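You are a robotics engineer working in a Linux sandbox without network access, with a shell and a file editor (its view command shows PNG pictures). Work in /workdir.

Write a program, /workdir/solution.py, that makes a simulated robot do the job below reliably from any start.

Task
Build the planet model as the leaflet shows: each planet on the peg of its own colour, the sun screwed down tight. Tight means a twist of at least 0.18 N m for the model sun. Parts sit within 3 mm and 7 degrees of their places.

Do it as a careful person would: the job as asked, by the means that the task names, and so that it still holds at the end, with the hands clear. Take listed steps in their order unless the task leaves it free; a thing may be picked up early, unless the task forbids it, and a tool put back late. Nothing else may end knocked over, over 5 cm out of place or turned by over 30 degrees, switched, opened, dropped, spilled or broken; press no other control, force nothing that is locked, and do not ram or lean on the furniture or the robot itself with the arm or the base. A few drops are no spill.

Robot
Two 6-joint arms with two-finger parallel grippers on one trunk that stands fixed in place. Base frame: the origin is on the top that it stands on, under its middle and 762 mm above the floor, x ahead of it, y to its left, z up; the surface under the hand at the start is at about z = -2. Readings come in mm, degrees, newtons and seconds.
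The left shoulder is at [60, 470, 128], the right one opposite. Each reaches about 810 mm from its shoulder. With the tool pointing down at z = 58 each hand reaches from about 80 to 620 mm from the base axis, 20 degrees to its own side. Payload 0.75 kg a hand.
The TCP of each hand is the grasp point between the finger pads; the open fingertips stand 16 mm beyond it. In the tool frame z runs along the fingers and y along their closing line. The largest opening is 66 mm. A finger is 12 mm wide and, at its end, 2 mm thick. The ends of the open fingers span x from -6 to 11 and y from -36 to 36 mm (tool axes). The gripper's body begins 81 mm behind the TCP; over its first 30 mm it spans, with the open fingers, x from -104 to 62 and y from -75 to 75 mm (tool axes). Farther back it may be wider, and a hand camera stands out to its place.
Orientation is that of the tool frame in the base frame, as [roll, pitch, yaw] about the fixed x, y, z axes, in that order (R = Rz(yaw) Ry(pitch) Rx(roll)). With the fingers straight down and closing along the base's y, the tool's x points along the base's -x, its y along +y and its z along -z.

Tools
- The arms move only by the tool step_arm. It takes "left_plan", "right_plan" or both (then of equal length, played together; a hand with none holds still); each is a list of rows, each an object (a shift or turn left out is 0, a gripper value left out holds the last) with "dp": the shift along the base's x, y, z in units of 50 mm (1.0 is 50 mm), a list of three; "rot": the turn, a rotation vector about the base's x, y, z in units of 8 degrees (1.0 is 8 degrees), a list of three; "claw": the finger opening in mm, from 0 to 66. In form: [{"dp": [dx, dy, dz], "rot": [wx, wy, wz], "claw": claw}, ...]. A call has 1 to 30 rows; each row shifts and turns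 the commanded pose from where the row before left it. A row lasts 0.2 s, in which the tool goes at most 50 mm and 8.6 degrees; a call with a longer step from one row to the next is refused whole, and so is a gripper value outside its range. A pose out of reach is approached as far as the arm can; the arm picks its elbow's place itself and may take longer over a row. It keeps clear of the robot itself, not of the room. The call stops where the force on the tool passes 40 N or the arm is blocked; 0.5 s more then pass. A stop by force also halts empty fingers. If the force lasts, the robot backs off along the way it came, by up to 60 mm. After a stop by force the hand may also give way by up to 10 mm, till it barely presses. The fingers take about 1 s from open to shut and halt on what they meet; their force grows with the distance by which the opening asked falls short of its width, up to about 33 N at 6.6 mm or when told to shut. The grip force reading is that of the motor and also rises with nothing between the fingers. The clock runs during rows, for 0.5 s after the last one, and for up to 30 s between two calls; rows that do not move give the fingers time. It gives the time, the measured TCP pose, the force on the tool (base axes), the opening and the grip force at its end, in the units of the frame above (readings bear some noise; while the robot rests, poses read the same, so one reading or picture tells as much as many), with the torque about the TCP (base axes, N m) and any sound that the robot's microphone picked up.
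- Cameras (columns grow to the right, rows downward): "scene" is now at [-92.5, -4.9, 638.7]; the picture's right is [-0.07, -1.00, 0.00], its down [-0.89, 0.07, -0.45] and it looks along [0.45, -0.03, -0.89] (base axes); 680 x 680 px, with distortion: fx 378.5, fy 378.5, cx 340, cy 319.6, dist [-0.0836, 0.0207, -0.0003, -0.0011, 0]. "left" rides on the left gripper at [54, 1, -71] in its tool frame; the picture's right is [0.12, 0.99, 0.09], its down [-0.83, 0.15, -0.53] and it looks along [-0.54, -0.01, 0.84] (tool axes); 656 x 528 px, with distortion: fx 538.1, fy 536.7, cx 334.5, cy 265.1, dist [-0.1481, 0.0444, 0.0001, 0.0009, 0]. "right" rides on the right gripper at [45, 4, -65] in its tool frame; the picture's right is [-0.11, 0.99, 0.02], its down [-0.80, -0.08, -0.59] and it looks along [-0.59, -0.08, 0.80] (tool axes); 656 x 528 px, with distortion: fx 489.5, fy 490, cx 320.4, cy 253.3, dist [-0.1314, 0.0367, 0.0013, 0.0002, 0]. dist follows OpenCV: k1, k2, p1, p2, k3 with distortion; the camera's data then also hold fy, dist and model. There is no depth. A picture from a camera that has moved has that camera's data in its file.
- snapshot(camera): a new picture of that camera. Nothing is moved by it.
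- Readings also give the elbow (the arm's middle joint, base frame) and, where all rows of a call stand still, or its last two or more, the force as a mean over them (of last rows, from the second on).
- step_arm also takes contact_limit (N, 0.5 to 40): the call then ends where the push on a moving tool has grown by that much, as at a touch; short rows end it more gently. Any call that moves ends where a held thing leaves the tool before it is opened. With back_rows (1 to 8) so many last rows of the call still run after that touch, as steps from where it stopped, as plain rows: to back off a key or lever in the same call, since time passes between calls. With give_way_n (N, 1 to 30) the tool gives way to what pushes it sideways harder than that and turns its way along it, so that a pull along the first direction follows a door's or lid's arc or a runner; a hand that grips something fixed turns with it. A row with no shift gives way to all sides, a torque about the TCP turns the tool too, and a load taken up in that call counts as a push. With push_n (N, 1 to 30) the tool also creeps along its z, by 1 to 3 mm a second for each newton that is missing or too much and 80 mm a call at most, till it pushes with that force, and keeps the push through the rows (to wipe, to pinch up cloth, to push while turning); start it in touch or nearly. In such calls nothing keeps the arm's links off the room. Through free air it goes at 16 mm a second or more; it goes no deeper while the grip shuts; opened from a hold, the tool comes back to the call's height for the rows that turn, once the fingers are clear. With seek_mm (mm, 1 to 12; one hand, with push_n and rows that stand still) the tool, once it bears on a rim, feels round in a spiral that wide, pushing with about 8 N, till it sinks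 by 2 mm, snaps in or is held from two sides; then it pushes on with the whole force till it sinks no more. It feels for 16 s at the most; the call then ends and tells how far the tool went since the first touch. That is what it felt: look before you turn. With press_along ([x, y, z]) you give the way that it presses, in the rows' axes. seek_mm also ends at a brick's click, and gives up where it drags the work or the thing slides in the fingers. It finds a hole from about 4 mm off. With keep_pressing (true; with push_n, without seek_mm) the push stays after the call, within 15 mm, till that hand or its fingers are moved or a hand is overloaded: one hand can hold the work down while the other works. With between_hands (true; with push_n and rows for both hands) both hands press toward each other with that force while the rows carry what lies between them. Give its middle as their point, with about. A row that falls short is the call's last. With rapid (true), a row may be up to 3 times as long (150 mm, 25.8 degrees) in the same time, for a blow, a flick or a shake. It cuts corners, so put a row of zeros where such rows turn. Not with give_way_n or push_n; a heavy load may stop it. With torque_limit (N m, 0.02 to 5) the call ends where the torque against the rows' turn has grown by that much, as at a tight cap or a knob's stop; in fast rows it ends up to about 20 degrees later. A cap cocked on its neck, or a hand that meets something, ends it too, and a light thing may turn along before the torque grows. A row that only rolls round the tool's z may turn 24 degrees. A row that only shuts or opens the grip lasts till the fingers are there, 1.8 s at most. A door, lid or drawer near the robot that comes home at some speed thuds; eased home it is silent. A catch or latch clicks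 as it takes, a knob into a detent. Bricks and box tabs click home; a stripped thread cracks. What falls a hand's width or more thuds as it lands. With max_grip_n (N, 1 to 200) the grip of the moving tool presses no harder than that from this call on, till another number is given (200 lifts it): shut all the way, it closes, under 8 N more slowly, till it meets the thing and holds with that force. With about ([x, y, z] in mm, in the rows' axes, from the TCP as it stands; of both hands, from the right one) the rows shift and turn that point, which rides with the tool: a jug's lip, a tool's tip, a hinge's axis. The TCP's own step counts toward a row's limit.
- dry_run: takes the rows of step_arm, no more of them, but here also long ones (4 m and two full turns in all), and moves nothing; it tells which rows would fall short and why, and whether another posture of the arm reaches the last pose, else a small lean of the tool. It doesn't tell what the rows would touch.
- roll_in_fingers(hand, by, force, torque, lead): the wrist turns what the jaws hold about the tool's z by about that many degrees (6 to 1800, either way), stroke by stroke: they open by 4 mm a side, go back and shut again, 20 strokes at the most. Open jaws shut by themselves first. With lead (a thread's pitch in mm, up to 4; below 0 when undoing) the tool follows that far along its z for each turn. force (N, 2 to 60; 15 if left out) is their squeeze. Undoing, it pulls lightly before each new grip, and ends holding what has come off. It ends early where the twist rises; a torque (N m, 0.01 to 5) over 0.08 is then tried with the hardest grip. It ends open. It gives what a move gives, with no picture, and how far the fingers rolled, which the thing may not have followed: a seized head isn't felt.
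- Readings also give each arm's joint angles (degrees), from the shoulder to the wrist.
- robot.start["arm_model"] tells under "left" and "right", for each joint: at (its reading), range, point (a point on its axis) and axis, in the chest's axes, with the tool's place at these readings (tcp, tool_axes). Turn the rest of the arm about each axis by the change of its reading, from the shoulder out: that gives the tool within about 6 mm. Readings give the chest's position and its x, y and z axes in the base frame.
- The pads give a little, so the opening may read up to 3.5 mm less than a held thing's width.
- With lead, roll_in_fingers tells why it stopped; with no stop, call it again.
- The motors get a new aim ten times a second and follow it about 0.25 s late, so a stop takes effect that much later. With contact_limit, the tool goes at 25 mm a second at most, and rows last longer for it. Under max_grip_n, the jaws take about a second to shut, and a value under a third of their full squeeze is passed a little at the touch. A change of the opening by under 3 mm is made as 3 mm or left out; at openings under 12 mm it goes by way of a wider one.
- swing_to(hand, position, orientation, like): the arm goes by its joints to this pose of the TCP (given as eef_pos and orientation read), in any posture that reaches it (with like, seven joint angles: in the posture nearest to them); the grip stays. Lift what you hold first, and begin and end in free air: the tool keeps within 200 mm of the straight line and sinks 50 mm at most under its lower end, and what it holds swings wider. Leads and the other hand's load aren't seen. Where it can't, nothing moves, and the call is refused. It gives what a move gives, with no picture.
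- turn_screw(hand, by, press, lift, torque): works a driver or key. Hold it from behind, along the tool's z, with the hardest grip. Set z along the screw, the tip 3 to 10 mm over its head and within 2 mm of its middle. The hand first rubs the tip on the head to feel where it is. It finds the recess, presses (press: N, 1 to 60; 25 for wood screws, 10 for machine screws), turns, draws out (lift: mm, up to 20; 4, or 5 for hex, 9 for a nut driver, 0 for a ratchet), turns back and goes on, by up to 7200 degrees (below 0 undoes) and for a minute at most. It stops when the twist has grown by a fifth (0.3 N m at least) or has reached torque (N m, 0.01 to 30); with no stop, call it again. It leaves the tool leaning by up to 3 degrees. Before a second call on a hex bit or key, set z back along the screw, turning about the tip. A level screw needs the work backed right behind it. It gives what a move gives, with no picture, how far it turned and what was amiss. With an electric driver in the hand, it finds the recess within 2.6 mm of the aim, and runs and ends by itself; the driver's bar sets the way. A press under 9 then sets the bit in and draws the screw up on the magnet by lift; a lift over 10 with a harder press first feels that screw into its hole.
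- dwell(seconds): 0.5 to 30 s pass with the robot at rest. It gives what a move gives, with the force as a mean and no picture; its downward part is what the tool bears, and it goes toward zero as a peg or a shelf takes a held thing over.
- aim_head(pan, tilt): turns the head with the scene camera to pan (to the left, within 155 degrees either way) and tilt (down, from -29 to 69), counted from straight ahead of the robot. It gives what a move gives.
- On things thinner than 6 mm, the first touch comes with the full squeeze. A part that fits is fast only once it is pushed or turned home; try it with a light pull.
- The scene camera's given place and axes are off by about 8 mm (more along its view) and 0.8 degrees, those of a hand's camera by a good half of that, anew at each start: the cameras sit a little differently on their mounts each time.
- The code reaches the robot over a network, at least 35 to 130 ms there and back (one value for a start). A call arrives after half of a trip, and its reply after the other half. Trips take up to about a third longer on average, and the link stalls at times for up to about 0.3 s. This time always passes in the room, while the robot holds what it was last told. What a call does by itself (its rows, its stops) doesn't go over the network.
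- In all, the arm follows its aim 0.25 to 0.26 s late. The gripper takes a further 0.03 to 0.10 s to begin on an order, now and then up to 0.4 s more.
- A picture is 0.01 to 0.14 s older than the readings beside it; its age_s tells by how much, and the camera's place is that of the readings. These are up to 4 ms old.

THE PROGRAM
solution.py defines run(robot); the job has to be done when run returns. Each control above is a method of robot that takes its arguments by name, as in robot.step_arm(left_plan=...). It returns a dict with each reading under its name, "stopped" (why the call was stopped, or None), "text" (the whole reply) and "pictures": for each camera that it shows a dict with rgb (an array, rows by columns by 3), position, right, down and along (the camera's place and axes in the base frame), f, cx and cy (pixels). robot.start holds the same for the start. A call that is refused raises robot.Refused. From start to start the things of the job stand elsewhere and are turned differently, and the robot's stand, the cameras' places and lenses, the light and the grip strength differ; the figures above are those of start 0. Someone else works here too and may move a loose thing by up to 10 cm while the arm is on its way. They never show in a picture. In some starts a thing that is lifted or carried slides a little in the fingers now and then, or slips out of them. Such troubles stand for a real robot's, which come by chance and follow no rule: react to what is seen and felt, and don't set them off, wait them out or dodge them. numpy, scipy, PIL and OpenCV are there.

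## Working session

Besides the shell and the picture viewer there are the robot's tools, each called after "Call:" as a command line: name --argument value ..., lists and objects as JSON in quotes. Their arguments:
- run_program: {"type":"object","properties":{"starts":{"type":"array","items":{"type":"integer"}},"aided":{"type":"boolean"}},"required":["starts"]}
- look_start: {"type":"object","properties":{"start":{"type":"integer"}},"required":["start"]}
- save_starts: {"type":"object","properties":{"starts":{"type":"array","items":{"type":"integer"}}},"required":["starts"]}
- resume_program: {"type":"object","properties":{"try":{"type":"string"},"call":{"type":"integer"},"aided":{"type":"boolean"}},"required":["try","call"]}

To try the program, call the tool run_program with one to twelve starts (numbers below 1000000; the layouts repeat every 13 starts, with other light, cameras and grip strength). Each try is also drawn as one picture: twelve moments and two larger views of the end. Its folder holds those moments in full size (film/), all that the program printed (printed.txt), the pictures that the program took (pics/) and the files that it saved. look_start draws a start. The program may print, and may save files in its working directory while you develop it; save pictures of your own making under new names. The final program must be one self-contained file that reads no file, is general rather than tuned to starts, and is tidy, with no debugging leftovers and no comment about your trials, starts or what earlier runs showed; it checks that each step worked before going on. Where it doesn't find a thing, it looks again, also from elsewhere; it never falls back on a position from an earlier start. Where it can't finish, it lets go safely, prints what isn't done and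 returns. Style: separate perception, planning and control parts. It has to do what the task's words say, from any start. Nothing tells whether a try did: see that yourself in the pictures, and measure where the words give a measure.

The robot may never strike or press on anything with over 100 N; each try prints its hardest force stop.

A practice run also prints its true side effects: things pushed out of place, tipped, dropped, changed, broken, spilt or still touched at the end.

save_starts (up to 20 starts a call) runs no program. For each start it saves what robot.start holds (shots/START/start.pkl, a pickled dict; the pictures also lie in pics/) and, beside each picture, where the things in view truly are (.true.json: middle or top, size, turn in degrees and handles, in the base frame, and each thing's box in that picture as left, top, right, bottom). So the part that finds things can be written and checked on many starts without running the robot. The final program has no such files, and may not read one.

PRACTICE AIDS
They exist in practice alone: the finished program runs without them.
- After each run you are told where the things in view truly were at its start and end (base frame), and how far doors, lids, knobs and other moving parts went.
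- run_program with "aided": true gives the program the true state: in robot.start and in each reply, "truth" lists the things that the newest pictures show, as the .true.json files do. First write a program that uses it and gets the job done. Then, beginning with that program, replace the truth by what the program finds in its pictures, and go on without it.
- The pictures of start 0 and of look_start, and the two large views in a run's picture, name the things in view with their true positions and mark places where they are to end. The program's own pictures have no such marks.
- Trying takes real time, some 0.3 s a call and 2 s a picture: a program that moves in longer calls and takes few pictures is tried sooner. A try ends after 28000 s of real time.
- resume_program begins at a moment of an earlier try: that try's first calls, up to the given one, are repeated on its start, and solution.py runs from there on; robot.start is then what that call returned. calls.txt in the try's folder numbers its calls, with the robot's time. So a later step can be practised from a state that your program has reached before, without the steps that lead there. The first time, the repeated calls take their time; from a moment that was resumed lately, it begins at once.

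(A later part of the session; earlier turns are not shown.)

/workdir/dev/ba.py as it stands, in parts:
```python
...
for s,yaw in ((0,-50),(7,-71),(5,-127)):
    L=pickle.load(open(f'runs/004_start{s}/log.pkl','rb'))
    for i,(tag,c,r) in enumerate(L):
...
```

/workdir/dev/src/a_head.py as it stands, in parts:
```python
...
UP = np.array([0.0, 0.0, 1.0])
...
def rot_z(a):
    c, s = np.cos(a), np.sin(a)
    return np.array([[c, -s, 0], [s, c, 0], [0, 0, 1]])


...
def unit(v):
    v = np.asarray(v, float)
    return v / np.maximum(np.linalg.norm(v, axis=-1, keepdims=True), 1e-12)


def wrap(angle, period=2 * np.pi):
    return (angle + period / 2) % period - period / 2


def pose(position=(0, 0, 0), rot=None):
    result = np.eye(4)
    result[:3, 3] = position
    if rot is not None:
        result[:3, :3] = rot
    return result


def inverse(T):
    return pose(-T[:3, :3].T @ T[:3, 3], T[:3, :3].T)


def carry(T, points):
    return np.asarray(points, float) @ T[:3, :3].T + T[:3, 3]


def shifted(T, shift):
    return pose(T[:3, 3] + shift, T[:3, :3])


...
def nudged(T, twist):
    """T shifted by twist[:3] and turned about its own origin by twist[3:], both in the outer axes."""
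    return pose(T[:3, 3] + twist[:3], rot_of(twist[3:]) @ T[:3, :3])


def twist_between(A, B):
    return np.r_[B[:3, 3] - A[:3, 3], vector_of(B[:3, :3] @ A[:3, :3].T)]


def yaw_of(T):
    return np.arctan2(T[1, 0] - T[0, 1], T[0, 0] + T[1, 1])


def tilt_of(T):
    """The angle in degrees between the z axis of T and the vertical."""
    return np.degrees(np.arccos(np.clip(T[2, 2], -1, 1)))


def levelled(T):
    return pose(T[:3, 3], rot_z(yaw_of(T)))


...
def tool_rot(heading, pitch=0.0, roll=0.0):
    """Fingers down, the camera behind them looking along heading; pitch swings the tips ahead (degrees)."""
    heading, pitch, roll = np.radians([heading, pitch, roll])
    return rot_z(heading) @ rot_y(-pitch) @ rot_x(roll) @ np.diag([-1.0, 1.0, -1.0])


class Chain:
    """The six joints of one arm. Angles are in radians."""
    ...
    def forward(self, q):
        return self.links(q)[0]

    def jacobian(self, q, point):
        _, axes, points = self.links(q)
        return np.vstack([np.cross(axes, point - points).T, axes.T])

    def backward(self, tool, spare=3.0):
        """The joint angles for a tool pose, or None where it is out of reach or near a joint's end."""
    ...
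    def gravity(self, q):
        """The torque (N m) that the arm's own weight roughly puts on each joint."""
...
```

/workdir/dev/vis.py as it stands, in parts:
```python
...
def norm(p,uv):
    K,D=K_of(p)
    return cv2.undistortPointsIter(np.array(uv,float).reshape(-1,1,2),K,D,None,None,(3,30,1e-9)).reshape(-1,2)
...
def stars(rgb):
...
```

```bash
cd /workdir/dev/src && cat > c_view.py <<'E'
# ======================================================================================
# Perception
# ======================================================================================

class View:
    """One picture with the pose of its camera."""

    def __init__(self, picture, camera=None, tool=None, opening=None):
        self.rgb = np.asarray(picture['rgb'], np.uint8)
        self.matrix = np.array([[picture['f'], 0, picture['cx']],
                                [0, picture.get('fy', picture['f']), picture['cy']], [0, 0, 1.0]])
        self.distortion = np.array(picture.get('dist', np.zeros(5)), float)
        self.camera = stated_pose(picture) if camera is None else camera
        self.tool = tool
        lab = cv2.cvtColor(self.rgb.astype(np.float32) / 255, cv2.COLOR_RGB2Lab)
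        self.features = cv2.GaussianBlur(lab * np.float32([1.0, 1.3, 1.3]), (0, 0), 0.9)
        self.free = np.ones(self.rgb.shape[:2], np.uint8)
        if tool is not None:
            self._mask_fingers(opening)

    @property
    def eye(self):
        return self.camera[:3, 3]

    def _mask_fingers(self, opening):
        for side in (-1, 1):
            sections = [finger_section(z, side, opening, 0.7) for z in np.linspace(FINGER_TIP + 0.7, -50, 12)]
            for near, far in zip(sections, sections[1:]):
                corners = self.project(carry(self.tool, np.vstack([near, far])))
                cv2.fillConvexPoly(self.free, cv2.convexHull(np.round(corners).astype(np.int32)), 0)
        self.free = cv2.erode(self.free, np.ones((5, 5), np.uint8))

    def project(self, points):
        local = (np.atleast_2d(points) - self.eye) @ self.camera[:3, :3]
        x, y = (local[:, :2] / np.maximum(local[:, 2:], 1.0)).T
        k1, k2, p1, p2, k3 = self.distortion
        r2 = np.minimum(x * x + y * y, 3.0)
        radial = 1 + r2 * (k1 + r2 * (k2 + r2 * k3))
        bent = np.c_[x * radial + 2 * p1 * x * y + p2 * (r2 + 2 * x * x),
                     y * radial + 2 * p2 * x * y + p1 * (r2 + 2 * y * y)]
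        pixels = bent * np.diag(self.matrix)[:2] + self.matrix[:2, 2]
        pixels[local[:, 2] < 1.0] = -1e4
        return np.clip(pixels, -1e4, 1e4)

    def rays(self, pixels):
        flat = cv2.undistortPointsIter(np.array(pixels, float).reshape(-1, 1, 2), self.matrix, self.distortion,
                                       None, None, (cv2.TERM_CRITERIA_COUNT, 20, 0)).reshape(-1, 2)
        return unit(np.c_[flat, np.ones(len(flat))] @ self.camera[:3, :3].T)

    def on_plane(self, pixels, height):
        rays = self.rays(pixels)
        return self.eye + rays * ((height - self.eye[2]) / np.minimum(rays[:, 2:], -0.02))

    def shows(self, pixels, border=3):
        """Which pixels lie in the picture and off the fingers."""
        rows, columns = self.free.shape
        u, v = np.round(pixels).astype(int).T
        inside = (u >= border) & (v >= border) & (u < columns - border) & (v < rows - border)
        return inside & (self.free[np.clip(v, 0, rows - 1), np.clip(u, 0, columns - 1)] > 0)

    def sample(self, image, pixels):
        """The image's values at an array of pixels with two leading axes."""
        pixels = np.asarray(pixels, np.float32)
        return cv2.remap(image, pixels[..., 0], pixels[..., 1], cv2.INTER_LINEAR, borderMode=cv2.BORDER_REPLICATE)

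    def pixel_rates(self, points, origin):
        """How the points' pixels change with a twist about origin: an array of n x 2 x 6."""
        here = self.project(points)
        by_shift = np.stack([(self.project(points + 0.01 * axis) - here) / 0.01 for axis in np.eye(3)], axis=2)
        return np.concatenate([by_shift, np.cross((points - origin)[:, None, :], by_shift)], axis=2)


def stated_pose(picture):
    u, _, v = np.linalg.svd(np.c_[picture['right'], picture['down'], picture['along']])
    return pose(picture['position'], u @ v)


# ---- The stars on the base -----------------------------------------------------------

def blueness(rgb):
    smooth = cv2.GaussianBlur(rgb.astype(np.float32), (0, 0), 0.8)
    red, green, blue = np.moveaxis(smooth, 2, 0)
    return np.where(green < blue, (blue - red) / (blue + red + 10), 0)


def star_spots(view):
    """Light spots wholly surrounded by dark blue, as rows of column, row and area."""
    blue = blueness(view.rgb) > 0.12
    count, labels, boxes, _ = cv2.connectedComponentsWithStats((~blue).astype(np.uint8))
    rows, columns = blue.shape
    spots = []
    for index in range(1, count):
        left, top, width, height, area = boxes[index]
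        if not 8 <= area <= 9000 or min(left, top, columns - left - width, rows - top - height) < 3:
            continue
        window = np.s_[top - 3:top + height + 3, left - 3:left + width + 3]
        spot = (labels[window] == index).astype(np.uint8)
        red = view.rgb[window][..., 0].astype(float)
        dark = np.median(red[(cv2.dilate(spot, np.ones((7, 7))) > 0) & blue[window]])
        light = np.percentile(red[spot > 0], 90)
        if light < 1.6 * dark + 10:
            continue
        weight = np.clip(((red - dark) / (light - dark) - 0.15) / 0.6, 0, 1) * cv2.dilate(spot, np.ones((3, 3)))
        v, u = np.mgrid[window]
        spots.append((np.average(u, weights=weight), np.average(v, weights=weight), weight.sum()))
    return np.array(spots).reshape(-1, 3)


def match_stars(view, spots, stars, table):
    """A rough level pose of the base that lays its stars on the spots, or None."""
    if len(spots) < 5:
        return None
    seen = view.on_plane(spots[np.argsort(-spots[:, 2])[:40], :2], table + stars[0, 2]) @ [1, 1j, 0]
    known = stars @ [1, 1j, 0]
    pairs = [(i, j) for i, j in itertools.combinations(range(min(len(seen), 18)), 2)
             if 25 < abs(seen[i] - seen[j]) < 135]
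    if not pairs:
        return None
    i, j, a, b = np.array([pair + (a, b) for pair in pairs for a in range(4) for b in range(16) if a != b]).T
    turn = (seen[j] - seen[i]) / (known[b] - known[a])
    shift = seen[i] - turn * known[a]
    likely = np.abs(np.abs(turn) - 1) < 0.17
    if not likely.any():
        return None
    turn, shift = turn[likely], shift[likely]
    misses = np.abs((turn[:, None] * known + shift[:, None])[:, :, None] - seen).min(axis=2)
    scores = np.exp(-(misses / 3) ** 2).sum(axis=1)
    best = scores.argmax()
    if scores[best] < 4.4:
        return None
    guess = turn[best] * known + shift[best]
    pixels = view.project(np.c_[guess.real, guess.imag, table + stars[:, 2]])
    return pose([shift[best].real, shift[best].imag, table], rot_z(np.angle(turn[best]))), pixels, misses[best] < 4


def locate_by_stars(view, kit, table, doubt):
    """The base's pose and the number of stars that agree with it, or None.

    The base stands level at the table's height; doubt gives how far (mm, radians) the view may belie that.
    """
    spots = star_spots(view)
    rough = match_stars(view, spots, kit.stars, table)
    if rough is None:
        return None
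    start, pixels, used = rough
    prior = np.diag(1 / np.array([1e3, 1e3, doubt[0], doubt[1], doubt[1], 10.0]) ** 2)
    T = start
    for tolerance in (None, None, None, 6.0, 3.0, 1.5, 1.0, 0.7, 0.7):
        points = carry(T, kit.stars)
        expected = view.project(points)
        if tolerance is not None:
            pixels = expected
        distances = np.linalg.norm(pixels[:, None] - spots[None, :, :2], axis=2)
        weight = used * 1.0 if tolerance is None else 1 / (1 + (distances.min(axis=1) / tolerance) ** 4) ** 2
        miss = (spots[distances.argmin(axis=1), :2] - expected).ravel()
        rates = view.pixel_rates(points, T[:3, 3]).reshape(-1, 6)
        weighted = rates.T * np.repeat(weight, 2) / 0.15 ** 2
        T = nudged(T, np.linalg.solve(weighted @ rates + prior, weighted @ miss + prior @ twist_between(T, start)))
    agreeing = int((distances.min(axis=1) < 0.8).sum())
    return (T, agreeing) if agreeing >= 5 else None


# ---- Calibration of a hand and its camera --------------------------------------------

class Calibration:
    """Relates an arm's joint readings to where its tool and camera truly are."""

    SPREAD = np.r_[np.radians([0.7, 1.0, 1.0, 2.5, 2.5, 2.5]),    # joint offsets
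                   np.radians([0.05, 0.2, 0.15, 0.15]),           # sag of joints 2 to 5, per N m
                   4.0, 4.0, 5.0, np.radians([0.3, 0.3, 0.3])]    # the camera on its bracket

    def __init__(self, chain, stated_mount, values=None):
        self.chain = chain
        self.stated_mount = stated_mount
        self.values = np.zeros(len(self.SPREAD)) if values is None else values
        self.mount = nudged(stated_mount, self.values[10:])

    def error(self, q):
        return self.values[:6] + np.r_[0, self.values[6:10], 0] * self.chain.gravity(q)

    def tool(self, q):
        return self.chain.forward(q + self.error(q))

    def camera(self, q):
        return self.tool(q) @ self.mount

    def readings_for(self, tool, spare=3.0):
        """The joint readings at which the tool truly has this pose, or None if it can't."""
        true = self.chain.backward(tool, 0.5)
        if true is None:
            return None
        q = true - self.error(true - self.error(true))
        check = self.chain.backward(self.chain.forward(q), spare)
        return q if check is not None and np.allclose(check, q, atol=1e-3) else None


def fit_calibration(calibration, sightings, scale_spread):
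    """Fits a calibration to sightings (joint readings, pose of the base in the camera) of the resting base.

    Gives the calibration, the base's pose, the factor on the kit's size and the worst miss in mm.
    """
    first = levelled(calibration.camera(sightings[-1][0]) @ sightings[-1][1])
    spread = np.r_[Calibration.SPREAD, 50.0, 50.0, 30.0, 1.0, scale_spread]
    noise = np.r_[0.35, 0.35, 0.35, np.radians([0.1, 0.1, 0.1])]

    def unpack(x):
        x = x * spread
        return (Calibration(calibration.chain, calibration.stated_mount, x[:16]),
                nudged(first, np.r_[x[16:19], 0, 0, x[19]]), 1 + x[20])

    def misses(x):
        trial, base, factor = unpack(x)
        return np.array([twist_between(base, trial.camera(q) @ pose(seen[:3, 3] * factor, seen[:3, :3]))
                         for q, seen in sightings])

    best = least_squares(lambda x: np.r_[(misses(x) / noise).ravel(), x], np.zeros(len(spread)), method='lm').x
    return *unpack(best), np.linalg.norm(misses(best) / noise * noise[0], axis=1).max()


# ---- Fitting a shape to the edges in pictures ----------------------------------------

@dataclass
class Fit:
    pose: np.ndarray
    support: float          # the share of the visible outline that lies on an edge
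    count: int              # how many outline points were visible
    spread: np.ndarray      # the standard deviation of the twist


def visible_outline(view, shape, T, others):
    """The shape's outline as far as the view shows it: points, their pixels and the pixels' normals."""
    eye = carry(inverse(T), view.eye)
    local, along = (np.vstack(part) for part in zip(*(solid.outline(eye) for solid in shape)))
    points = carry(T, local)
    pixels = view.project(points)
    step = view.project(carry(T, local + 0.05 * along)) - pixels
    keep = view.shows(pixels) & ~hidden_by(shape, eye, local, -0.15)
    for other, place in others:
        back = inverse(place)
        keep &= ~hidden_by(other, carry(back, view.eye), carry(back, points), 0.5)
    return points[keep], pixels[keep], unit(np.c_[step[:, 1], -step[:, 0]])[keep]


def edge_offsets(view, pixels, normals, reach):
    """For each pixel, the way along its normal to the likeliest edge, and how clear that edge is (0 to 1)."""
    steps = np.arange(-np.ceil(reach) - 2, np.ceil(reach) + 2.1, 0.5)
    line = pixels[:, None] + steps[:, None] * normals[:, None]
    aside = 1.2 * normals[:, None, ::-1] * [1, -1]
    profile = sum(view.sample(view.features, line + k * aside) for k in (-1, 0, 1)) / 3
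    slope = np.linalg.norm(profile[:, 2:] - profile[:, :-2], axis=2)
    before, here, after = slope[:, :-2], slope[:, 1:-1], slope[:, 2:]
    clearness = here ** 2 / (here ** 2 + 1.5 ** 2) * ((here >= before) & (here > after))
    merit = clearness * here ** 0.3 * np.exp(-(steps[2:-2] / reach) ** 2)
    pick = np.arange(len(pixels)), merit.argmax(axis=1)
    bend = np.minimum(before[pick] - 2 * here[pick] + after[pick], -1e-6)
    return steps[2:-2][pick[1]] + np.clip(0.25 * (before[pick] - after[pick]) / bend, -0.5, 0.5), clearness[pick]


def slide_onto_edges(view, shape, T, others, reach):
    """T moved across the line of sight, by up to reach mm, to where the outline meets most edges."""
    points, pixels, normals = visible_outline(view, shape, T, others)
    if len(points) < 12:
        return T
    thin = slice(None, None, max(1, len(points) // 150))
    middle = points.mean(axis=0)
    distance = np.linalg.norm(middle - view.eye)
    span = reach * view.matrix[0, 0] / distance
    steps = np.arange(-np.ceil(span / 1.5), np.ceil(span / 1.5) + 1) * 1.5
    shifts = np.array([s for s in itertools.product(steps, steps) if np.hypot(*s) <= span + 1.5])[:30000]
    soft = cv2.GaussianBlur(view.features, (0, 0), 1.0)
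    where = pixels[thin] + shifts[:, None]
    slope = sum(view.sample(cv2.Sobel(soft, -1, 1 - k, k) / 8, where) * normals[thin, k, None] for k in (0, 1))
    strength = np.linalg.norm(slope, axis=2)
    best = shifts[(strength / (strength + 1.5)).mean(axis=1).argmax()]
    return shifted(T, view.eye + view.rays(view.project(middle) + best)[0] * distance - middle)


def fit_shape(views, shape, start, spread, others=(), search=0.0, first_reach=5.0):
    """Refines a shape's pose on the views' edges.

    spread gives the doubt in start (mm along and degrees about the outer axes), or is an information matrix.
    others are (shape, pose) pairs that may hide it. search (mm) first looks that far round in the last view.
    """
    spread = np.asarray(spread, float)
    prior = spread if spread.ndim == 2 else np.diag(1 / np.r_[spread[:3], np.radians(spread[3:])] ** 2)
    T = slide_onto_edges(views[-1], shape, start, others, search) if search else start
    for reach in (first_reach, first_reach, 4.0, 3.0, 2.5, 2.0, 1.5, 1.5):
        information, pull = prior.copy(), prior @ twist_between(T, start)
        hits = []
        for view in views:
            points, pixels, normals = visible_outline(view, shape, T, others)
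            if not len(points):
                continue
            offsets, clearness = edge_offsets(view, pixels, normals, reach)
            rates = np.einsum('nk,nkj->nj', normals, view.pixel_rates(points, T[:3, 3]))
            weighted = rates.T * clearness / (1 + (offsets / (0.5 * reach)) ** 2) ** 2
            information += weighted @ rates
            pull += weighted @ offsets
            hits.extend((np.abs(offsets) < 1.2) & (clearness > 0.3))
        T = nudged(T, np.linalg.solve(information, pull))
    return Fit(T, float(np.mean(hits)) if hits else 0.0, len(hits), np.sqrt(np.diag(np.linalg.inv(information))))


E
cat > b_kit.py <<'E'
# ======================================================================================
# Shapes: the gripper, the kit and the leaflet's plan
# ======================================================================================

FINGER_TIP = 16.5


def finger_section(z, side, opening, margin=0.0):
    """The four corners of a finger's cross-section at z, in the tool's axes."""
    back = min(FINGER_TIP - z, 63.5)
    xs = (-1.5 - 0.16 * back - margin, 8.5 + 0.33 * back + margin)
    ys = (opening / 2 - margin, opening / 2 + 1.6 + 0.27 * back + margin)
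    return np.array([(x, side * y, z) for x in xs for y in ys])


def slab_span(origin, direction, half):
    """Where lines enter and leave the slabs from -half to half."""
    direction = np.where(np.abs(direction) < 1e-9, 1e-9, direction)
    a, b = (-half - origin) / direction, (half - origin) / direction
    return np.minimum(a, b), np.maximum(a, b)


def round_span(origin, direction, radius):
    """Where lines enter and leave a circle or ball round zero; an empty span where they miss it."""
    a = np.maximum((direction ** 2).sum(axis=1), 1e-12)
    b = (origin * direction).sum(axis=1) / a
    square = b * b - ((origin ** 2).sum(axis=1) - radius ** 2) / a
    root = np.where(square > 0, np.sqrt(np.abs(square)), -1.0)
    return -b - root, -b + root


def segment(a, b, spacing):
    count = int(np.clip(np.linalg.norm(b - a) / spacing, 2, 20))
    return a + np.outer((np.arange(count) + 0.5) / count, b - a), np.tile(unit(b - a), (count, 1))


def circle(centre, u, v, count):
    angles = (np.arange(count) + 0.5) * 2 * np.pi / count
    cos, sin = np.cos(angles)[:, None], np.sin(angles)[:, None]
    return centre + cos * u + sin * v, unit(cos * v - sin * u)


def joined(pieces):
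    return tuple(np.vstack(part) for part in zip(*pieces)) if pieces else (np.zeros((0, 3)), np.zeros((0, 3)))


class Block:
    """An upright box; with no height it is a square drawn on a face."""

    def __init__(self, x, length, width, bottom, top, yaw=0.0):
        self.place = pose([x, 0, (bottom + top) / 2], rot_z(yaw))
        self.half = np.array([length, width, top - bottom]) / 2

    def outline(self, eye):
        eye = carry(inverse(self.place), eye)
        pieces = []
        for axis, a, b in itertools.product(range(3), (-1, 1), (-1, 1)):
            signs = np.roll([0, a, b], axis)
            flat = self.half[2] == 0
            if (signs[2] > 0 if flat else np.any(signs * eye > self.half)):
                reach = np.eye(3)[axis] * self.half
                pieces.append(segment(signs * self.half - reach, signs * self.half + reach, 1.5))
        points, along = joined(pieces)
        return carry(self.place, points), along @ self.place[:3, :3].T

    def span(self, origin, direction, margin):
        enter, leave = slab_span(carry(inverse(self.place), origin), direction @ self.place[:3, :3],
                                 np.maximum(self.half + margin, 0))
        return enter.max(axis=1), leave.min(axis=1)

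    def distance(self, points):
        beyond = np.abs(carry(inverse(self.place), points)) - self.half
        return np.linalg.norm(np.maximum(beyond, 0), axis=1) + np.minimum(beyond.max(axis=1), 0)


class Drum:
    """An upright cylinder; rims tells which of its lower and upper edges show as lines."""

    def __init__(self, x, radius, bottom, top, rims=(True, True)):
        self.centre = np.array([x, 0, (bottom + top) / 2])
        self.radius, self.half, self.rims = radius, (top - bottom) / 2, rims

    def outline(self, eye):
        count = int(np.clip(4 * self.radius, 12, 90))
        u, v = np.eye(3)[:2] * self.radius
        pieces = [circle(self.centre + side * self.half * UP, u, v, count)
                  for side, drawn in zip((-1, 1), self.rims) if drawn]
        away = (eye - self.centre)[:2]
        if self.half > 0 and np.linalg.norm(away) > self.radius:
            spread = np.arccos(self.radius / np.linalg.norm(away))
            for angle in np.arctan2(away[1], away[0]) + np.array([-spread, spread]):
                middle = self.centre + rot_z(angle) @ u
                pieces.append(segment(middle - self.half * UP, middle + self.half * UP, 0.8))
        return joined(pieces)

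    def span(self, origin, direction, margin):
        origin = origin - self.centre
        low, high = slab_span(origin[:, 2], direction[:, 2], max(self.half + margin, 0))
        enter, leave = round_span(origin[:, :2], direction[:, :2], self.radius + margin)
        return np.maximum(low, enter), np.minimum(high, leave)

    def distance(self, points):
        local = points - self.centre
        beyond = np.c_[np.linalg.norm(local[:, :2], axis=1) - self.radius, np.abs(local[:, 2]) - self.half]
        return np.linalg.norm(np.maximum(beyond, 0), axis=1) + np.minimum(beyond.max(axis=1), 0)


class Ball:
    """A sphere round its part's origin."""

    def __init__(self, radius):
        self.radius = radius

    def outline(self, eye):
        share = min(self.radius / np.linalg.norm(eye), 0.99)
        u = unit(np.cross(eye, [0.3, 0.9, 0.1]))
        v = np.cross(unit(eye), u)
        size = self.radius * np.sqrt(1 - share ** 2)
        return circle(eye * share ** 2, u * size, v * size, 100)

    def span(self, origin, direction, margin):
        return round_span(origin, direction, self.radius + margin)

    def distance(self, points):
        return np.linalg.norm(points, axis=1) - self.radius


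def hidden_by(shape, eye, points, margin):
    """Which points the shape, grown by margin, hides from the eye."""
    hidden = np.zeros(len(points), bool)
    for solid in shape:
        enter, leave = solid.span(points, eye - points, margin)
        hidden |= (leave > enter + 1e-9) & (leave > 0) & (enter < 1)
    return hidden


E
cat > ../tmpkit.py <<'E'
class Kit:
    def __init__(s,scale):
        s.scale=scale
        z=np.array([53+1j,54.49+33.91j,35.59+24.01j,12.12+32.05j])*150/158.5
        z=np.concatenate([z*1j**k for k in range(4)])
        s.stars=np.c_[z.real,z.imag,np.full(16,16.)]*scale
E
cat > e_hand.py <<'E'
# ======================================================================================
# Control
# ======================================================================================

class Trouble(Exception):
    """A step did not work out."""


class Hand:
    """One arm with its gripper and camera. Poses given to it and by it are true ones, as far as calibrated.

    A joint moves only once its command leads it by more than its friction allows. The hand keeps track of
    that lead and adds the needed one to each move.
    """

    FRICTION = np.radians([0.14, 0.40, 0.42, 0.24, 0.20, 0.12])
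    FRICTION_PER_LOAD = np.radians([0, 0.06, 0, 0, 0, 0])

    def __init__(self, robot, side):
        self.robot, self.side = robot, side
        self.chain = Chain(robot.start['arm_model'][side], robot.start['chest position'])
        self.lead = np.zeros(6)
        self._read(robot.start)
        picture = robot.start['pictures'].get(side) or robot.snapshot(camera=side)['pictures'][side]
        self.calibration = Calibration(self.chain, inverse(self.chain.forward(self.q)) @ stated_pose(picture))

    def _read(self, reply):
        stated = pose(reply[self.side + '_eef_pos'],
                      Rotation.from_euler('xyz', reply[self.side + '_orientation'], degrees=True).as_matrix())
        q = np.radians(np.delete(reply[self.side + '_joint angles'], 2))
        noise = np.r_[0.1, 0.1, 0.1, np.radians([0.05, 0.05, 0.05])]
        rates = np.vstack([self.chain.jacobian(q, stated[:3, 3]) / noise[:, None], np.eye(6) / np.radians(0.04)])
        miss = np.r_[twist_between(self.chain.forward(q), stated) / noise, np.zeros(6)]
        self.q = q + np.linalg.lstsq(rates, miss, rcond=None)[0]
        self.opening = reply[self.side + '_gripper_width']
        self.force = np.array(reply[self.side + '_force'], float)
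        self.torque = np.array(reply[self.side + '_ft_torque'], float)
        self.reply = reply

    @property
    def tool(self):
        return self.calibration.tool(self.q)

    def look(self):
        picture = self.robot.snapshot(camera=self.side)['pictures'][self.side]
        return View(picture, self.calibration.camera(self.q), self.tool, self.opening)

    def reaches(self, tool, spare=3.0):
        return self.calibration.readings_for(tool, spare) is not None

    def joints_for(self, tool):
        q = self.calibration.readings_for(tool, 1.5)
        if q is None:
            raise Trouble(f'the {self.side} hand cannot reach {np.round(tool[:3, 3])}')
        return q

    def friction(self, q):
        return self.FRICTION + self.FRICTION_PER_LOAD * np.abs(self.chain.gravity(q))

    def follow(self, path, claw=None, rest=1, **options):
        """Runs through a list of joint readings, one row each."""
        start, first_lead = self.q, self.lead
        commands, lead, way = [start + first_lead], first_lead, np.zeros(6)
        anchor = start
        for q in path:
            moving = np.abs(q - anchor) > np.radians(0.06)
            way = np.where(moving, np.sign(q - anchor), way)
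            anchor = np.where(moving, q, anchor)
            lead = np.where(way != 0, way * self.friction(q), lead)
            commands.append(q + lead)
        rows = []
        for a, b in itertools.pairwise(self.chain.forward(q) for q in commands):
            twist = twist_between(a, b) / np.repeat([50.0, np.radians(8)], 3)
            count = int(max(np.linalg.norm(twist[:3]), np.linalg.norm(twist[3:]))) + 1
            rows += [{'dp': list(twist[:3] / count), 'rot': list(twist[3:] / count)} for _ in range(count)]
        rows += [{'dp': [0.0, 0.0, 0.0]} for _ in range(rest)]
        if claw is not None:
            rows[0]['claw'] = float(np.clip(claw, 0, 66))
        for first in range(0, len(rows), 30):
            self._read(self.robot.step_arm(**{self.side + '_plan': rows[first:first + 30]}, **options))
            if self.reply['stopped']:
                self.lead = np.zeros(6)
                return False
        self.lag = commands[-1] - self.q
        limit = self.friction(self.q)
        slid = (way != 0) & (np.abs(self.q - start) > np.radians(0.12))
        self.lead = np.where(slid, way * limit, np.clip(self.lag, -limit, limit))
        return True

    def line(self, goal, step=20.0, start=None):
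        """Joint readings along the straight way to a pose, step mm or a third as many degrees apart."""
        start = self.tool if start is None else start
        twist = twist_between(start, goal)
        count = int(max(np.linalg.norm(twist[:3]), 3 * np.degrees(np.linalg.norm(twist[3:]))) / step) + 1
        return [self.joints_for(nudged(start, twist * k / count)) for k in range(1, count + 1)]

    def arc(self, goal, start=None):
        """Joint readings along the way to a pose on which all joints turn evenly, easing in and out."""
        a, b = self.q if start is None else self.joints_for(start), self.joints_for(goal)
        poses = [self.chain.forward(a + (b - a) * k / 8) for k in range(9)]
        twists = np.array([twist_between(*pair) for pair in itertools.pairwise(poses)])
        length = np.maximum(np.linalg.norm(twists[:, :3], axis=1) / 30, np.linalg.norm(twists[:, 3:], axis=1) / 0.11)
        speeds = np.r_[0.4, np.ones(int(length.sum())), 0.6, 0.25]
        return [a + (b - a) * share for share in np.cumsum(speeds) / speeds.sum()]

    def move(self, path, claw=None, **options):
        if not self.follow(path, claw, **options):
            raise Trouble(f'the {self.side} hand was stopped: {self.reply["stopped"]}')


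E
cat > ../harness.py <<'E'

# ---- development harness ----
import pickle as _pk, traceback as _tb
np.set_printoptions(precision=2,suppress=True,linewidth=220)
_LOG=[]; _DBG=open('dbg.txt','w')
def dbg(*a):
    print(f'[{len(_LOG)}]',*a,file=_DBG); _DBG.flush()
class _Robot:
    def __init__(s,r): s._r=r; s.start=r.start; s.Refused=r.Refused
    def __getattr__(s,n):
        f=getattr(s._r,n)
        def g(**k):
            r=f(**k); c=dict(r)
            c['pictures']={h:{a:(b if a!='rgb' else cv2.imencode('.png',b,[cv2.IMWRITE_PNG_COMPRESSION,1])[1].tobytes()) for a,b in p.items()} for h,p in r.get('pictures',{}).items()}
            _LOG.append(dict(call=n,args=k,reply=c))
            extra=[l for l in r['text'].split('\n') if not l.startswith(('left_','right_','t:','chest','head pan','taken','left joints allow','right joints allow'))]
            if extra: dbg('  ROBOT',n,extra)
            return r
        return g
_vi=View.__init__
def _vinit(s,picture,camera=None,tool=None,opening=None):
    _vi(s,picture,camera,tool,opening)
    if _LOG and _LOG[-1]['call']=='snapshot': _LOG[-1]['view']=(camera,tool,opening); s.index=len(_LOG)
View.__init__=_vinit
NOTES={}
_run=run
def run(robot):
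    try: _run(_Robot(robot))
    except Exception: print(_tb.format_exc()[-1200:]); dbg(_tb.format_exc())
    finally: _pk.dump(dict(log=_LOG,notes=NOTES,start={k:v for k,v in robot.start.items()}),open('log.pkl','wb'))
E
cat > ../e4.py <<'E'
def aim(hand,target,heading,pitch,roll,dist):
    R=tool_rot(heading,pitch,roll); M=hand.calibration.mount
    return pose(np.array(target)-R@M[:3,2]*dist-R@M[:3,3],R)
def calibrate(hand,kit,b,spread):
    S=[]; d=b-hand.chain.shoulder; az=np.degrees(np.arctan2(d[1],d[0]))
    for hd,pt,ro,ds in [(0,5,0,300),(-65,0,0,240),(-30,-15,0,230),(0,0,20,250),(65,0,0,240),(30,-15,0,230),(0,0,-20,250),(0,20,0,300)]:
        for k in range(10):
            T=aim(hand,[b[0],b[1],10],az+hd*(1-k/10),pt+3*k,ro,ds); T[2,3]=max(T[2,3],130)
            T=shifted(T,T[:3,0]*[-15,-15,0])
            if hand.reaches(T,12): break
        hand.move(hand.arc(T)); v=hand.look(); f=locate_by_stars(v,kit,-3,(50,1))
        dbg(hand.side,k,twist_between(T,hand.tool)[:3],f and f[1])
        if f: S.append((hand.q,inverse(v.camera)@f[0]))
    hand.calibration,B,fac,miss=fit_calibration(hand.calibration,S,spread)
    dbg(B[:3,3],np.degrees(yaw_of(B)),fac*kit.scale,miss,np.degrees(hand.calibration.values[:10]),hand.calibration.values[10:13],np.degrees(hand.calibration.values[13:]))
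    NOTES[hand.side]=(hand.calibration.values,hand.calibration.stated_mount,B,fac*kit.scale)
    return B,Kit(fac*kit.scale)
def run(robot):
    TR={t['name']:np.array(t['centre']) for t in robot.start['truth']}
    L,R=Hand(robot,'left'),Hand(robot,'right')
    def shots(hand,name,c,views):
        d=c-hand.chain.shoulder; az=np.degrees(np.arctan2(d[1],d[0]))
        for hd,pt,back,z in views:
            T=pose([c[0],c[1],z]-rot_z(np.radians(az+hd))[:,0]*back,tool_rot(az+hd,pt))
            if not hand.reaches(T,8): continue
            hand.move(hand.arc(T)); hand.look(); NOTES.setdefault(name,[]).append(len(_LOG)); dbg(name,twist_between(T,hand.tool)[:3])
    B,kit=calibrate(L,Kit(0.97),TR['star base'],0.03)
    shots(L,'base',TR['star base'],[(0,0,0,115),(-50,10,0,115),(50,10,0,115),(0,35,20,115),(0,35,50,70),(30,35,50,70),(30,20,50,130)])
    for n in ('white','orange','pink','purple'):
        shots(L,n,TR[n+' orbit arm'],[(40,-25,20,130),(40,0,20,75),(0,20,20,65),(-45,20,60,65),(-45,10,-30,65)] if n!='purple' else [(30,0,40,110),(30,20,20,65),(0,20,20,65),(-30,25,40,65)])
    shots(L,'ring',TR['planet ring'],[(0,-10,10,90),(0,10,10,60),(0,30,30,55),(-40,30,30,55),(0,0,50,150)])
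    L.move(L.arc(pose([300,400,220],tool_rot(0))))
    B,kit=calibrate(R,Kit(0.97),TR['star base'],0.03)
    for n in ('uranus','neptune','mercury','saturn','jupiter','mars','earth','venus','sun'):
        shots(R,n,TR[('model ' if n=='sun' else 'planet ')+n],[(-30,0,20,105),(0,25,70,100),(35,25,70,100)])
E
cd /workdir && cat dev/src/a_head.py dev/src/b_kit.py dev/tmpkit.py dev/src/c_view.py dev/src/e_hand.py dev/e4.py dev/harness.py > solution.py; python3 --version; grep -A16 -E "^--- (3|7) " /tmp/all.txt | grep -E "planet|sun" | cut -c1-75
```

```text
Python 3.13.15
    planet mercury [283.0, -261.0, 18.0] [17.0, 17.0, 28.0] -111.0 0 [4.0, 
    planet venus [284.0, -419.0, 20.0] [21.0, 21.0, 32.0] -66.0 0 [4.0, 36.
    planet earth [381.0, -389.0, 20.0] [22.0, 22.0, 33.0] 149.0 0 [4.0, 37.
    planet mars [445.0, -308.0, 19.0] [19.0, 19.0, 30.0] 92.0 0 [4.0, 34.0]
    planet jupiter [355.0, -341.0, 28.0] [37.0, 37.0, 47.0] -167.0 0 [4.0, 
    planet saturn [303.0, -319.0, 24.0] [36.0, 36.0, 40.0] -179.0 0 [4.0, 4
    planet uranus [435.0, -270.0, 23.0] [27.0, 27.0, 38.0] -7.0 0 [4.0, 42.
    planet neptune [386.0, -255.0, 22.0] [26.0, 26.0, 37.0] -52.0 0 [4.0, 4
    planet ring [376.0, 146.0, 17.0] [52.0, 52.0, 6.0] 85.0 0 [14.0, 20.0]
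    model sun [474.0, -380.0, 38.0] [46.0, 46.0, 67.0] 64.0 0 [4.0, 71.0]
    planet mercury [279.0, -318.0, 17.0] [18.0, 18.0, 29.0] -14.0 0 [2.0, 3
    planet venus [301.0, -467.0, 19.0] [22.0, 22.0, 33.0] -160.0 0 [2.0, 35
    planet earth [369.0, -444.0, 19.0] [23.0, 23.0, 34.0] -106.0 0 [2.0, 36
    planet mars [431.0, -319.0, 18.0] [20.0, 20.0, 31.0] -24.0 0 [2.0, 33.0
    planet jupiter [341.0, -356.0, 27.0] [38.0, 38.0, 49.0] -21.0 0 [2.0, 5
    planet saturn [284.0, -373.0, 23.0] [37.0, 37.0, 42.0] 122.0 0 [2.0, 44
    planet uranus [399.0, -270.0, 22.0] [28.0, 28.0, 39.0] 123.0 0 [2.0, 41
    planet neptune [324.0, -300.0, 21.0] [27.0, 27.0, 38.0] -6.0 0 [2.0, 40
    planet ring [384.0, 159.0, 16.0] [54.0, 54.0, 6.0] 87.0 0 [13.0, 19.0]
    model sun [434.0, -408.0, 37.0] [48.0, 48.0, 70.0] -17.0 0 [2.0, 72.0]
```

Call:
run_program --starts '[7]' --aided true

```text
start 7: the program ran to its end; ended at 23 s after 16 calls; force stops 0; side effects: none; picture: runs/007_start7/film.png
truly, at the start (base frame, mm): star base middle [289.0, -9.0, 38.0], turned -71.0 degrees; white orbit arm middle [211.0, 214.0, 22.0], turned 100.0 degrees; orange orbit arm middle [271.0, 239.0, 22.0], turned -79.0 degrees; pink orbit arm middle [314.0, 254.0, 22.0], turned -83.0 degrees; purple orbit arm middle [363.0, 268.0, 22.0], turned -84.0 degrees; planet mercury middle [279.0, -318.0, 17.0], turned -14.0 degrees; planet venus middle [301.0, -467.0, 19.0], turned -160.0 degrees; planet earth middle [369.0, -444.0, 19.0], turned -106.0 degrees; planet mars middle [431.0, -319.0, 18.0], turned -24.0 degrees; planet jupiter middle [341.0, -356.0, 27.0], turned -21.0 degrees; planet saturn middle [284.0, -373.0, 23.0], turned 122.0 degrees; planet uranus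 middle [399.0, -270.0, 22.0], turned 123.0 degrees; planet neptune middle [324.0, -300.0, 21.0], turned -6.0 degrees; planet ring middle [384.0, 159.0, 16.0], turned 87.0 degrees; model sun middle [434.0, -408.0, 37.0], turned -17.0 degrees; parts tray middle [291.0, 227.0, 7.0], turned -80.0 degrees
truly, at the end (base frame, mm): star base middle [289.0, -9.0, 38.0], turned -71.0 degrees; white orbit arm middle [211.0, 214.0, 22.0], turned 100.0 degrees; orange orbit arm middle [271.0, 239.0, 22.0], turned -79.0 degrees; pink orbit arm middle [314.0, 254.0, 22.0], turned -83.0 degrees; purple orbit arm middle [363.0, 268.0, 22.0], turned -84.0 degrees; planet mercury middle [279.0, -318.0, 17.0], turned -14.0 degrees; planet venus middle [301.0, -467.0, 19.0], turned -160.0 degrees; planet earth middle [369.0, -444.0, 19.0], turned -106.0 degrees; planet mars middle [431.0, -319.0, 18.0], turned -24.0 degrees; planet jupiter middle [341.0, -356.0, 27.0], turned -21.0 degrees; planet saturn middle [284.0, -373.0, 23.0], turned 122.0 degrees; planet uranus middle [399.0, -270.0, 22.0], turned 123.0 degrees; planet neptune middle [324.0, -300.0, 21.0], turned -6.0 degrees; planet ring middle [384.0, 159.0, 16.0], turned 87.0 degrees; model sun middle [434.0, -408.0, 37.0], turned -17.0 degrees; parts tray middle [291.0, 227.0, 7.0], turned -80.0 degrees
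Traceback (most recent call last):
  File "solution.py", line 793, in run
    try: _run(_Robot(robot))
         ~~~~^^^^^^^^^^^^^^^
  File "solution.py", line 762, in run
    L.move(L.arc(pose([300,400,220],tool_rot(0))))
           ~~~~~^^^^^^^^^^^^^^^^^^^^^^^^^^^^^^^^^
  File "solution.py", line 719, in arc
    a, b = self.q if start is None else self.joints_for(start), self.joints_for(goal)
                                                                ~~~~~~~~~~~~~~~^^^^^^
  File "solution.py", line 674, in joints_for
    raise Trouble(f'the {self.side} hand cannot reach {np.round(tool[:3, 3])}')
<run_path>.Trouble: the left hand cannot reach [300. 400. 220.]
```

```bash
cd /workdir && head -12 runs/007_start7/dbg.txt; cat > dev/ld.py <<'E'
import pickle,os,glob
_src=sorted(glob.glob('/workdir/dev/src/*.py'))
for _f in _src: exec(compile(open(_f).read(),_f,'exec'))
if 'Kit' not in globals(): exec(open('/workdir/dev/tmpkit.py').read())
np.set_printoptions(precision=2,suppress=True,linewidth=220)
class Run:
    def __init__(s,name):
        s.dir=f'/workdir/runs/{name}'; d=pickle.load(open(s.dir+'/log.pkl','rb')); s.log=d['log']; s.notes=d['notes']; s.start=d['start']
    def pic(s,i):
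        p=dict(list(s.log[i-1]['reply']['pictures'].values())[0]); p['rgb']=cv2.imdecode(np.frombuffer(p['rgb'],np.uint8),1); return p
    def view(s,i):
        v=View(s.pic(i),*s.log[i-1].get('view',())); v.index=i; return v
    def snaps(s,cam=None): return [i+1 for i,l in enumerate(s.log) if l['call']=='snapshot' and cam in (None,l['args']['camera'])]
    def truth(s,i=None):
        T={t['name']:t for t in s.start.get('truth',[])}
        for l in s.log[:i]: T.update({t['name']:t for t in l['reply'].get('truth',[])})
        return T
def draw(v,bodies=(),crop=None,size=440,label=''):
    pts=[visible_outline(v,sh,T,[b for b in bodies if b[0] is not sh])[1] for sh,T in bodies]
    if crop is None: c=np.array([328,264.]); h=328
    elif crop=='auto':
        P=pts[0] if len(pts[0]) else np.array([[0,0],[656,528.]]); c=(P.min(0)+P.max(0))/2; h=(P.max(0)-P.min(0)).max()/2+15
    else: c=v.project(crop[0])[0]; h=crop[1]*v.matrix[0,0]/np.linalg.norm(crop[0]-v.eye)
    k=size/(2*h); M=np.array([[k,0,size/2-k*c[0]],[0,k,size/2-k*c[1]]])
    im=cv2.warpAffine(v.rgb,M,(size,size),flags=cv2.INTER_CUBIC if k>1 else cv2.INTER_LINEAR)
    for P,col in zip(pts,[(0,255,0),(255,0,0)]+[(0,255,255)]*30):
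        for p in P@M[:,:2].T+M[:,2]: cv2.circle(im,tuple(np.round(p*16).astype(int)),10,col,-1,cv2.LINE_AA,4)
    im=np.ascontiguousarray(im[::-1,::-1]) if v.tool is not None else im
    cv2.putText(im,f'{getattr(v,"index","")} {label}',(3,14),0,0.45,(255,255,0),1,cv2.LINE_AA)
    return im
def sheet(ims,cols=3,out='/tmp/a.png'):
    ims=list(ims)
    while len(ims)%cols: ims.append(np.zeros_like(ims[0]))
    cv2.imwrite(out,np.vstack([np.hstack(ims[i:i+cols]) for i in range(0,len(ims),cols)])[...,::-1])
E
python3 - <<'E'
exec(open('/workdir/dev/ld.py').read())
r=Run('007_start7')
for i in r.snaps():
    f=locate_by_stars(r.view(i),Kit(.97),-3,(50,1)); print(f[0][:3,3],np.degrees(yaw_of(f[0])),tilt_of(f[0]))
E
```

```text
[2] left 0 [-1.14  0.42  2.36] 15
[4] left 0 [-0.51  2.73 -6.39] 5
[6] left 1 [ 1.72 -1.68  0.69] 13
[8] left 0 [0.22 0.27 2.82] 12
[10] left 0 [-1.9  -0.27 -1.96] 14
[12] left 0 [-0.42 -0.62 -0.5 ] 14
[14] left 0 [1.46 0.71 1.91] 12
[16] left 0 [-0.83  1.98  5.8 ] 15
[16] [ 150.98  296.84 -304.99] 92.15617455880421 -0.777776211800149 378.69549747286976 [ -0.55 140.75 -48.34  19.73 108.19  49.27  -1.52  -9.42  11.71  -5.33] [ -68.44   -6.24 -227.87] [  29.17 -149.6    -0.62]
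[16] Traceback (most recent call last):
  File "solution.py", line 793, in run
    try: _run(_Robot(robot))
[279.5  -16.83  17.08] -161.50838018787118 2.579673952075084
[284.98 -15.07  12.9 ] 18.250502556245397 2.1927875896552314
[281.08 -17.23  11.55] 17.973235919037094 2.402274319969491
[273.28 -17.71   9.51] 108.12474728631875 2.803199057952769
[277.71 -21.49  11.23] -161.62490912056555 2.84546343532288
[281.28 -20.38  12.38] -161.67971552562236 2.7287159235020293
[287.32 -15.53  16.08] 18.875645154079855 2.3416323503542973
[280.39 -13.14  18.  ] 18.669845598589138 2.631594682026056
```

```bash
cd /workdir && python3 - <<'E'
s=open('dev/src/c_view.py').read()
s=s.replace('''def locate_by_stars(view, kit, table, doubt):
    """The base's pose and the number of stars that agree with it, or None.

    The base stands level at the table's height; doubt gives how far (mm, radians) the view may belie that.
    """
    spots = star_spots(view)
    rough = match_stars(view, spots, kit.stars, table)
''','''def locate_by_stars(view, kit, former, doubt):
    """The base's pose and the number of stars that agree with it, or None.

    The base is level and as high as in its former pose; doubt gives how far (mm, radians) the view may belie
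    that. Its pattern repeats every quarter turn, so the turn nearest to the former one is given.
    """
    spots = star_spots(view)
    rough = match_stars(view, spots, kit.stars, former[2, 3], yaw_of(former))
''')
s=s.replace("def match_stars(view, spots, stars, table):","def match_stars(view, spots, stars, table, yaw):")
s=s.replace("for a in range(4) for b in range(16) if a != b]).T","for a, b in itertools.permutations(range(16), 2)]).T")
s=s.replace("likely = np.abs(np.abs(turn) - 1) < 0.17","likely = (np.abs(np.abs(turn) - 1) < 0.17) & (np.abs(wrap(np.angle(turn) - yaw)) <= np.pi / 4 + 0.02)")
open('dev/src/c_view.py','w').write(s)
s=open('dev/e4.py').read()
s=s.replace("S=[]; d=b","F=pose([0,0,-3]); S=[]; d=b").replace("locate_by_stars(v,kit,-3,(50,1))","locate_by_stars(v,kit,F,(50,1))").replace("if f: S.append","if f: F=levelled(f[0]); S.append")
open('dev/e4.py','w').write(s)
E
python3 - <<'E'
exec(open('/workdir/dev/ld.py').read())
import time
r=Run('007_start7')
for i in r.snaps():
    t=time.time(); v=r.view(i); t1=time.time(); f=locate_by_stars(v,Kit(.97),pose([0,0,-3]),(50,1)); print(f[0][:3,3],f[1],len(star_spots(v)),t1-t,time.time()-t1)
v=r.view(4); f=locate_by_stars(v,Kit(.97),pose([0,0,-3]),(50,1)); S=star_spots(v)
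print(np.linalg.norm(v.project(carry(f[0],Kit(.97).stars))[:,None]-S[None,:,:2],axis=2).min(1))
a=draw(v,size=656); v.rgb=v.rgb//2+v.free[...,None]*100; sheet([a,draw(v,size=656)],2)
E
cat dev/src/a_head.py dev/src/b_kit.py dev/tmpkit.py dev/src/c_view.py dev/src/e_hand.py dev/e4.py dev/harness.py > solution.py
```

```text
[279.5  -16.83  17.08] 15 15 0.1299448013305664 0.03847002983093262
[284.98 -15.07  12.9 ] 5 5 0.017868757247924805 0.01605701446533203
[281.08 -17.23  11.55] 13 14 0.02131366729736328 0.03134584426879883
[273.28 -17.71   9.51] 12 13 0.0175018310546875 0.023639917373657227
[277.71 -21.49  11.23] 14 15 0.01866602897644043 0.029543399810791016
[281.28 -20.38  12.38] 14 15 0.017058134078979492 0.03125262260437012
[287.32 -15.53  16.08] 12 12 0.01711249351501465 0.025141239166259766
[280.39 -13.14  18.  ] 15 15 0.019129276275634766 0.030456066131591797
[  0.06   0.05  47.41  90.91 125.84 181.85 157.4  143.87 142.2  102.91  89.1   48.65   0.08   0.04   0.06  47.49]
```

View /tmp/a.png

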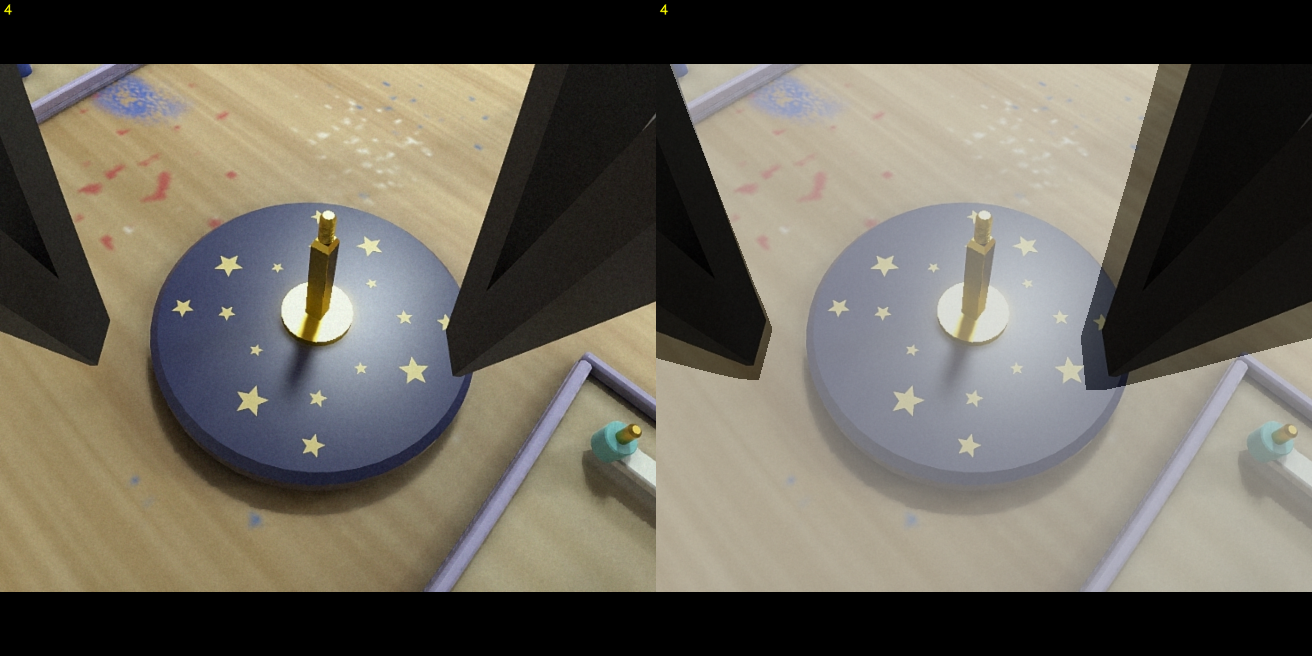

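Call:
run_program --starts '[7]' --aided true

```text
start 7: the program ran to its end; ended at 211 s after 149 calls; force stops 0; side effects: none; picture: runs/008_start7/film.png
truly, at the start (base frame, mm): star base middle [289.0, -9.0, 38.0], turned -71.0 degrees; white orbit arm middle [211.0, 214.0, 22.0], turned 100.0 degrees; orange orbit arm middle [271.0, 239.0, 22.0], turned -79.0 degrees; pink orbit arm middle [314.0, 254.0, 22.0], turned -83.0 degrees; purple orbit arm middle [363.0, 268.0, 22.0], turned -84.0 degrees; planet mercury middle [279.0, -318.0, 17.0], turned -14.0 degrees; planet venus middle [301.0, -467.0, 19.0], turned -160.0 degrees; planet earth middle [369.0, -444.0, 19.0], turned -106.0 degrees; planet mars middle [431.0, -319.0, 18.0], turned -24.0 degrees; planet jupiter middle [341.0, -356.0, 27.0], turned -21.0 degrees; planet saturn middle [284.0, -373.0, 23.0], turned 122.0 degrees; planet uranus middle [399.0, -270.0, 22.0], turned 123.0 degrees; planet neptune middle [324.0, -300.0, 21.0], turned -6.0 degrees; planet ring middle [384.0, 159.0, 16.0], turned 87.0 degrees; model sun middle [434.0, -408.0, 37.0], turned -17.0 degrees; parts tray middle [291.0, 227.0, 7.0], turned -80.0 degrees
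truly, at the end (base frame, mm): star base middle [289.0, -9.0, 38.0], turned -71.0 degrees; white orbit arm middle [211.0, 214.0, 22.0], turned 100.0 degrees; orange orbit arm middle [271.0, 239.0, 22.0], turned -79.0 degrees; pink orbit arm middle [314.0, 254.0, 22.0], turned -83.0 degrees; purple orbit arm middle [363.0, 268.0, 22.0], turned -84.0 degrees; planet mercury middle [279.0, -318.0, 17.0], turned -14.0 degrees; planet venus middle [301.0, -467.0, 19.0], turned -160.0 degrees; planet earth middle [369.0, -444.0, 19.0], turned -106.0 degrees; planet mars middle [431.0, -319.0, 18.0], turned -24.0 degrees; planet jupiter middle [341.0, -356.0, 27.0], turned -21.0 degrees; planet saturn middle [284.0, -373.0, 23.0], turned 122.0 degrees; planet uranus middle [399.0, -270.0, 22.0], turned 123.0 degrees; planet neptune middle [324.0, -300.0, 21.0], turned -6.0 degrees; planet ring middle [384.0, 159.0, 16.0], turned 87.0 degrees; model sun middle [434.0, -408.0, 37.0], turned -17.0 degrees; parts tray middle [366.0, -363.0, 4.0], turned -76.0 degrees
truly, parts that move: motif dial turns from 0 (shut) to 70 (open) degrees: 0 at the start, 0 to 0 on the way, 0 at the end
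```

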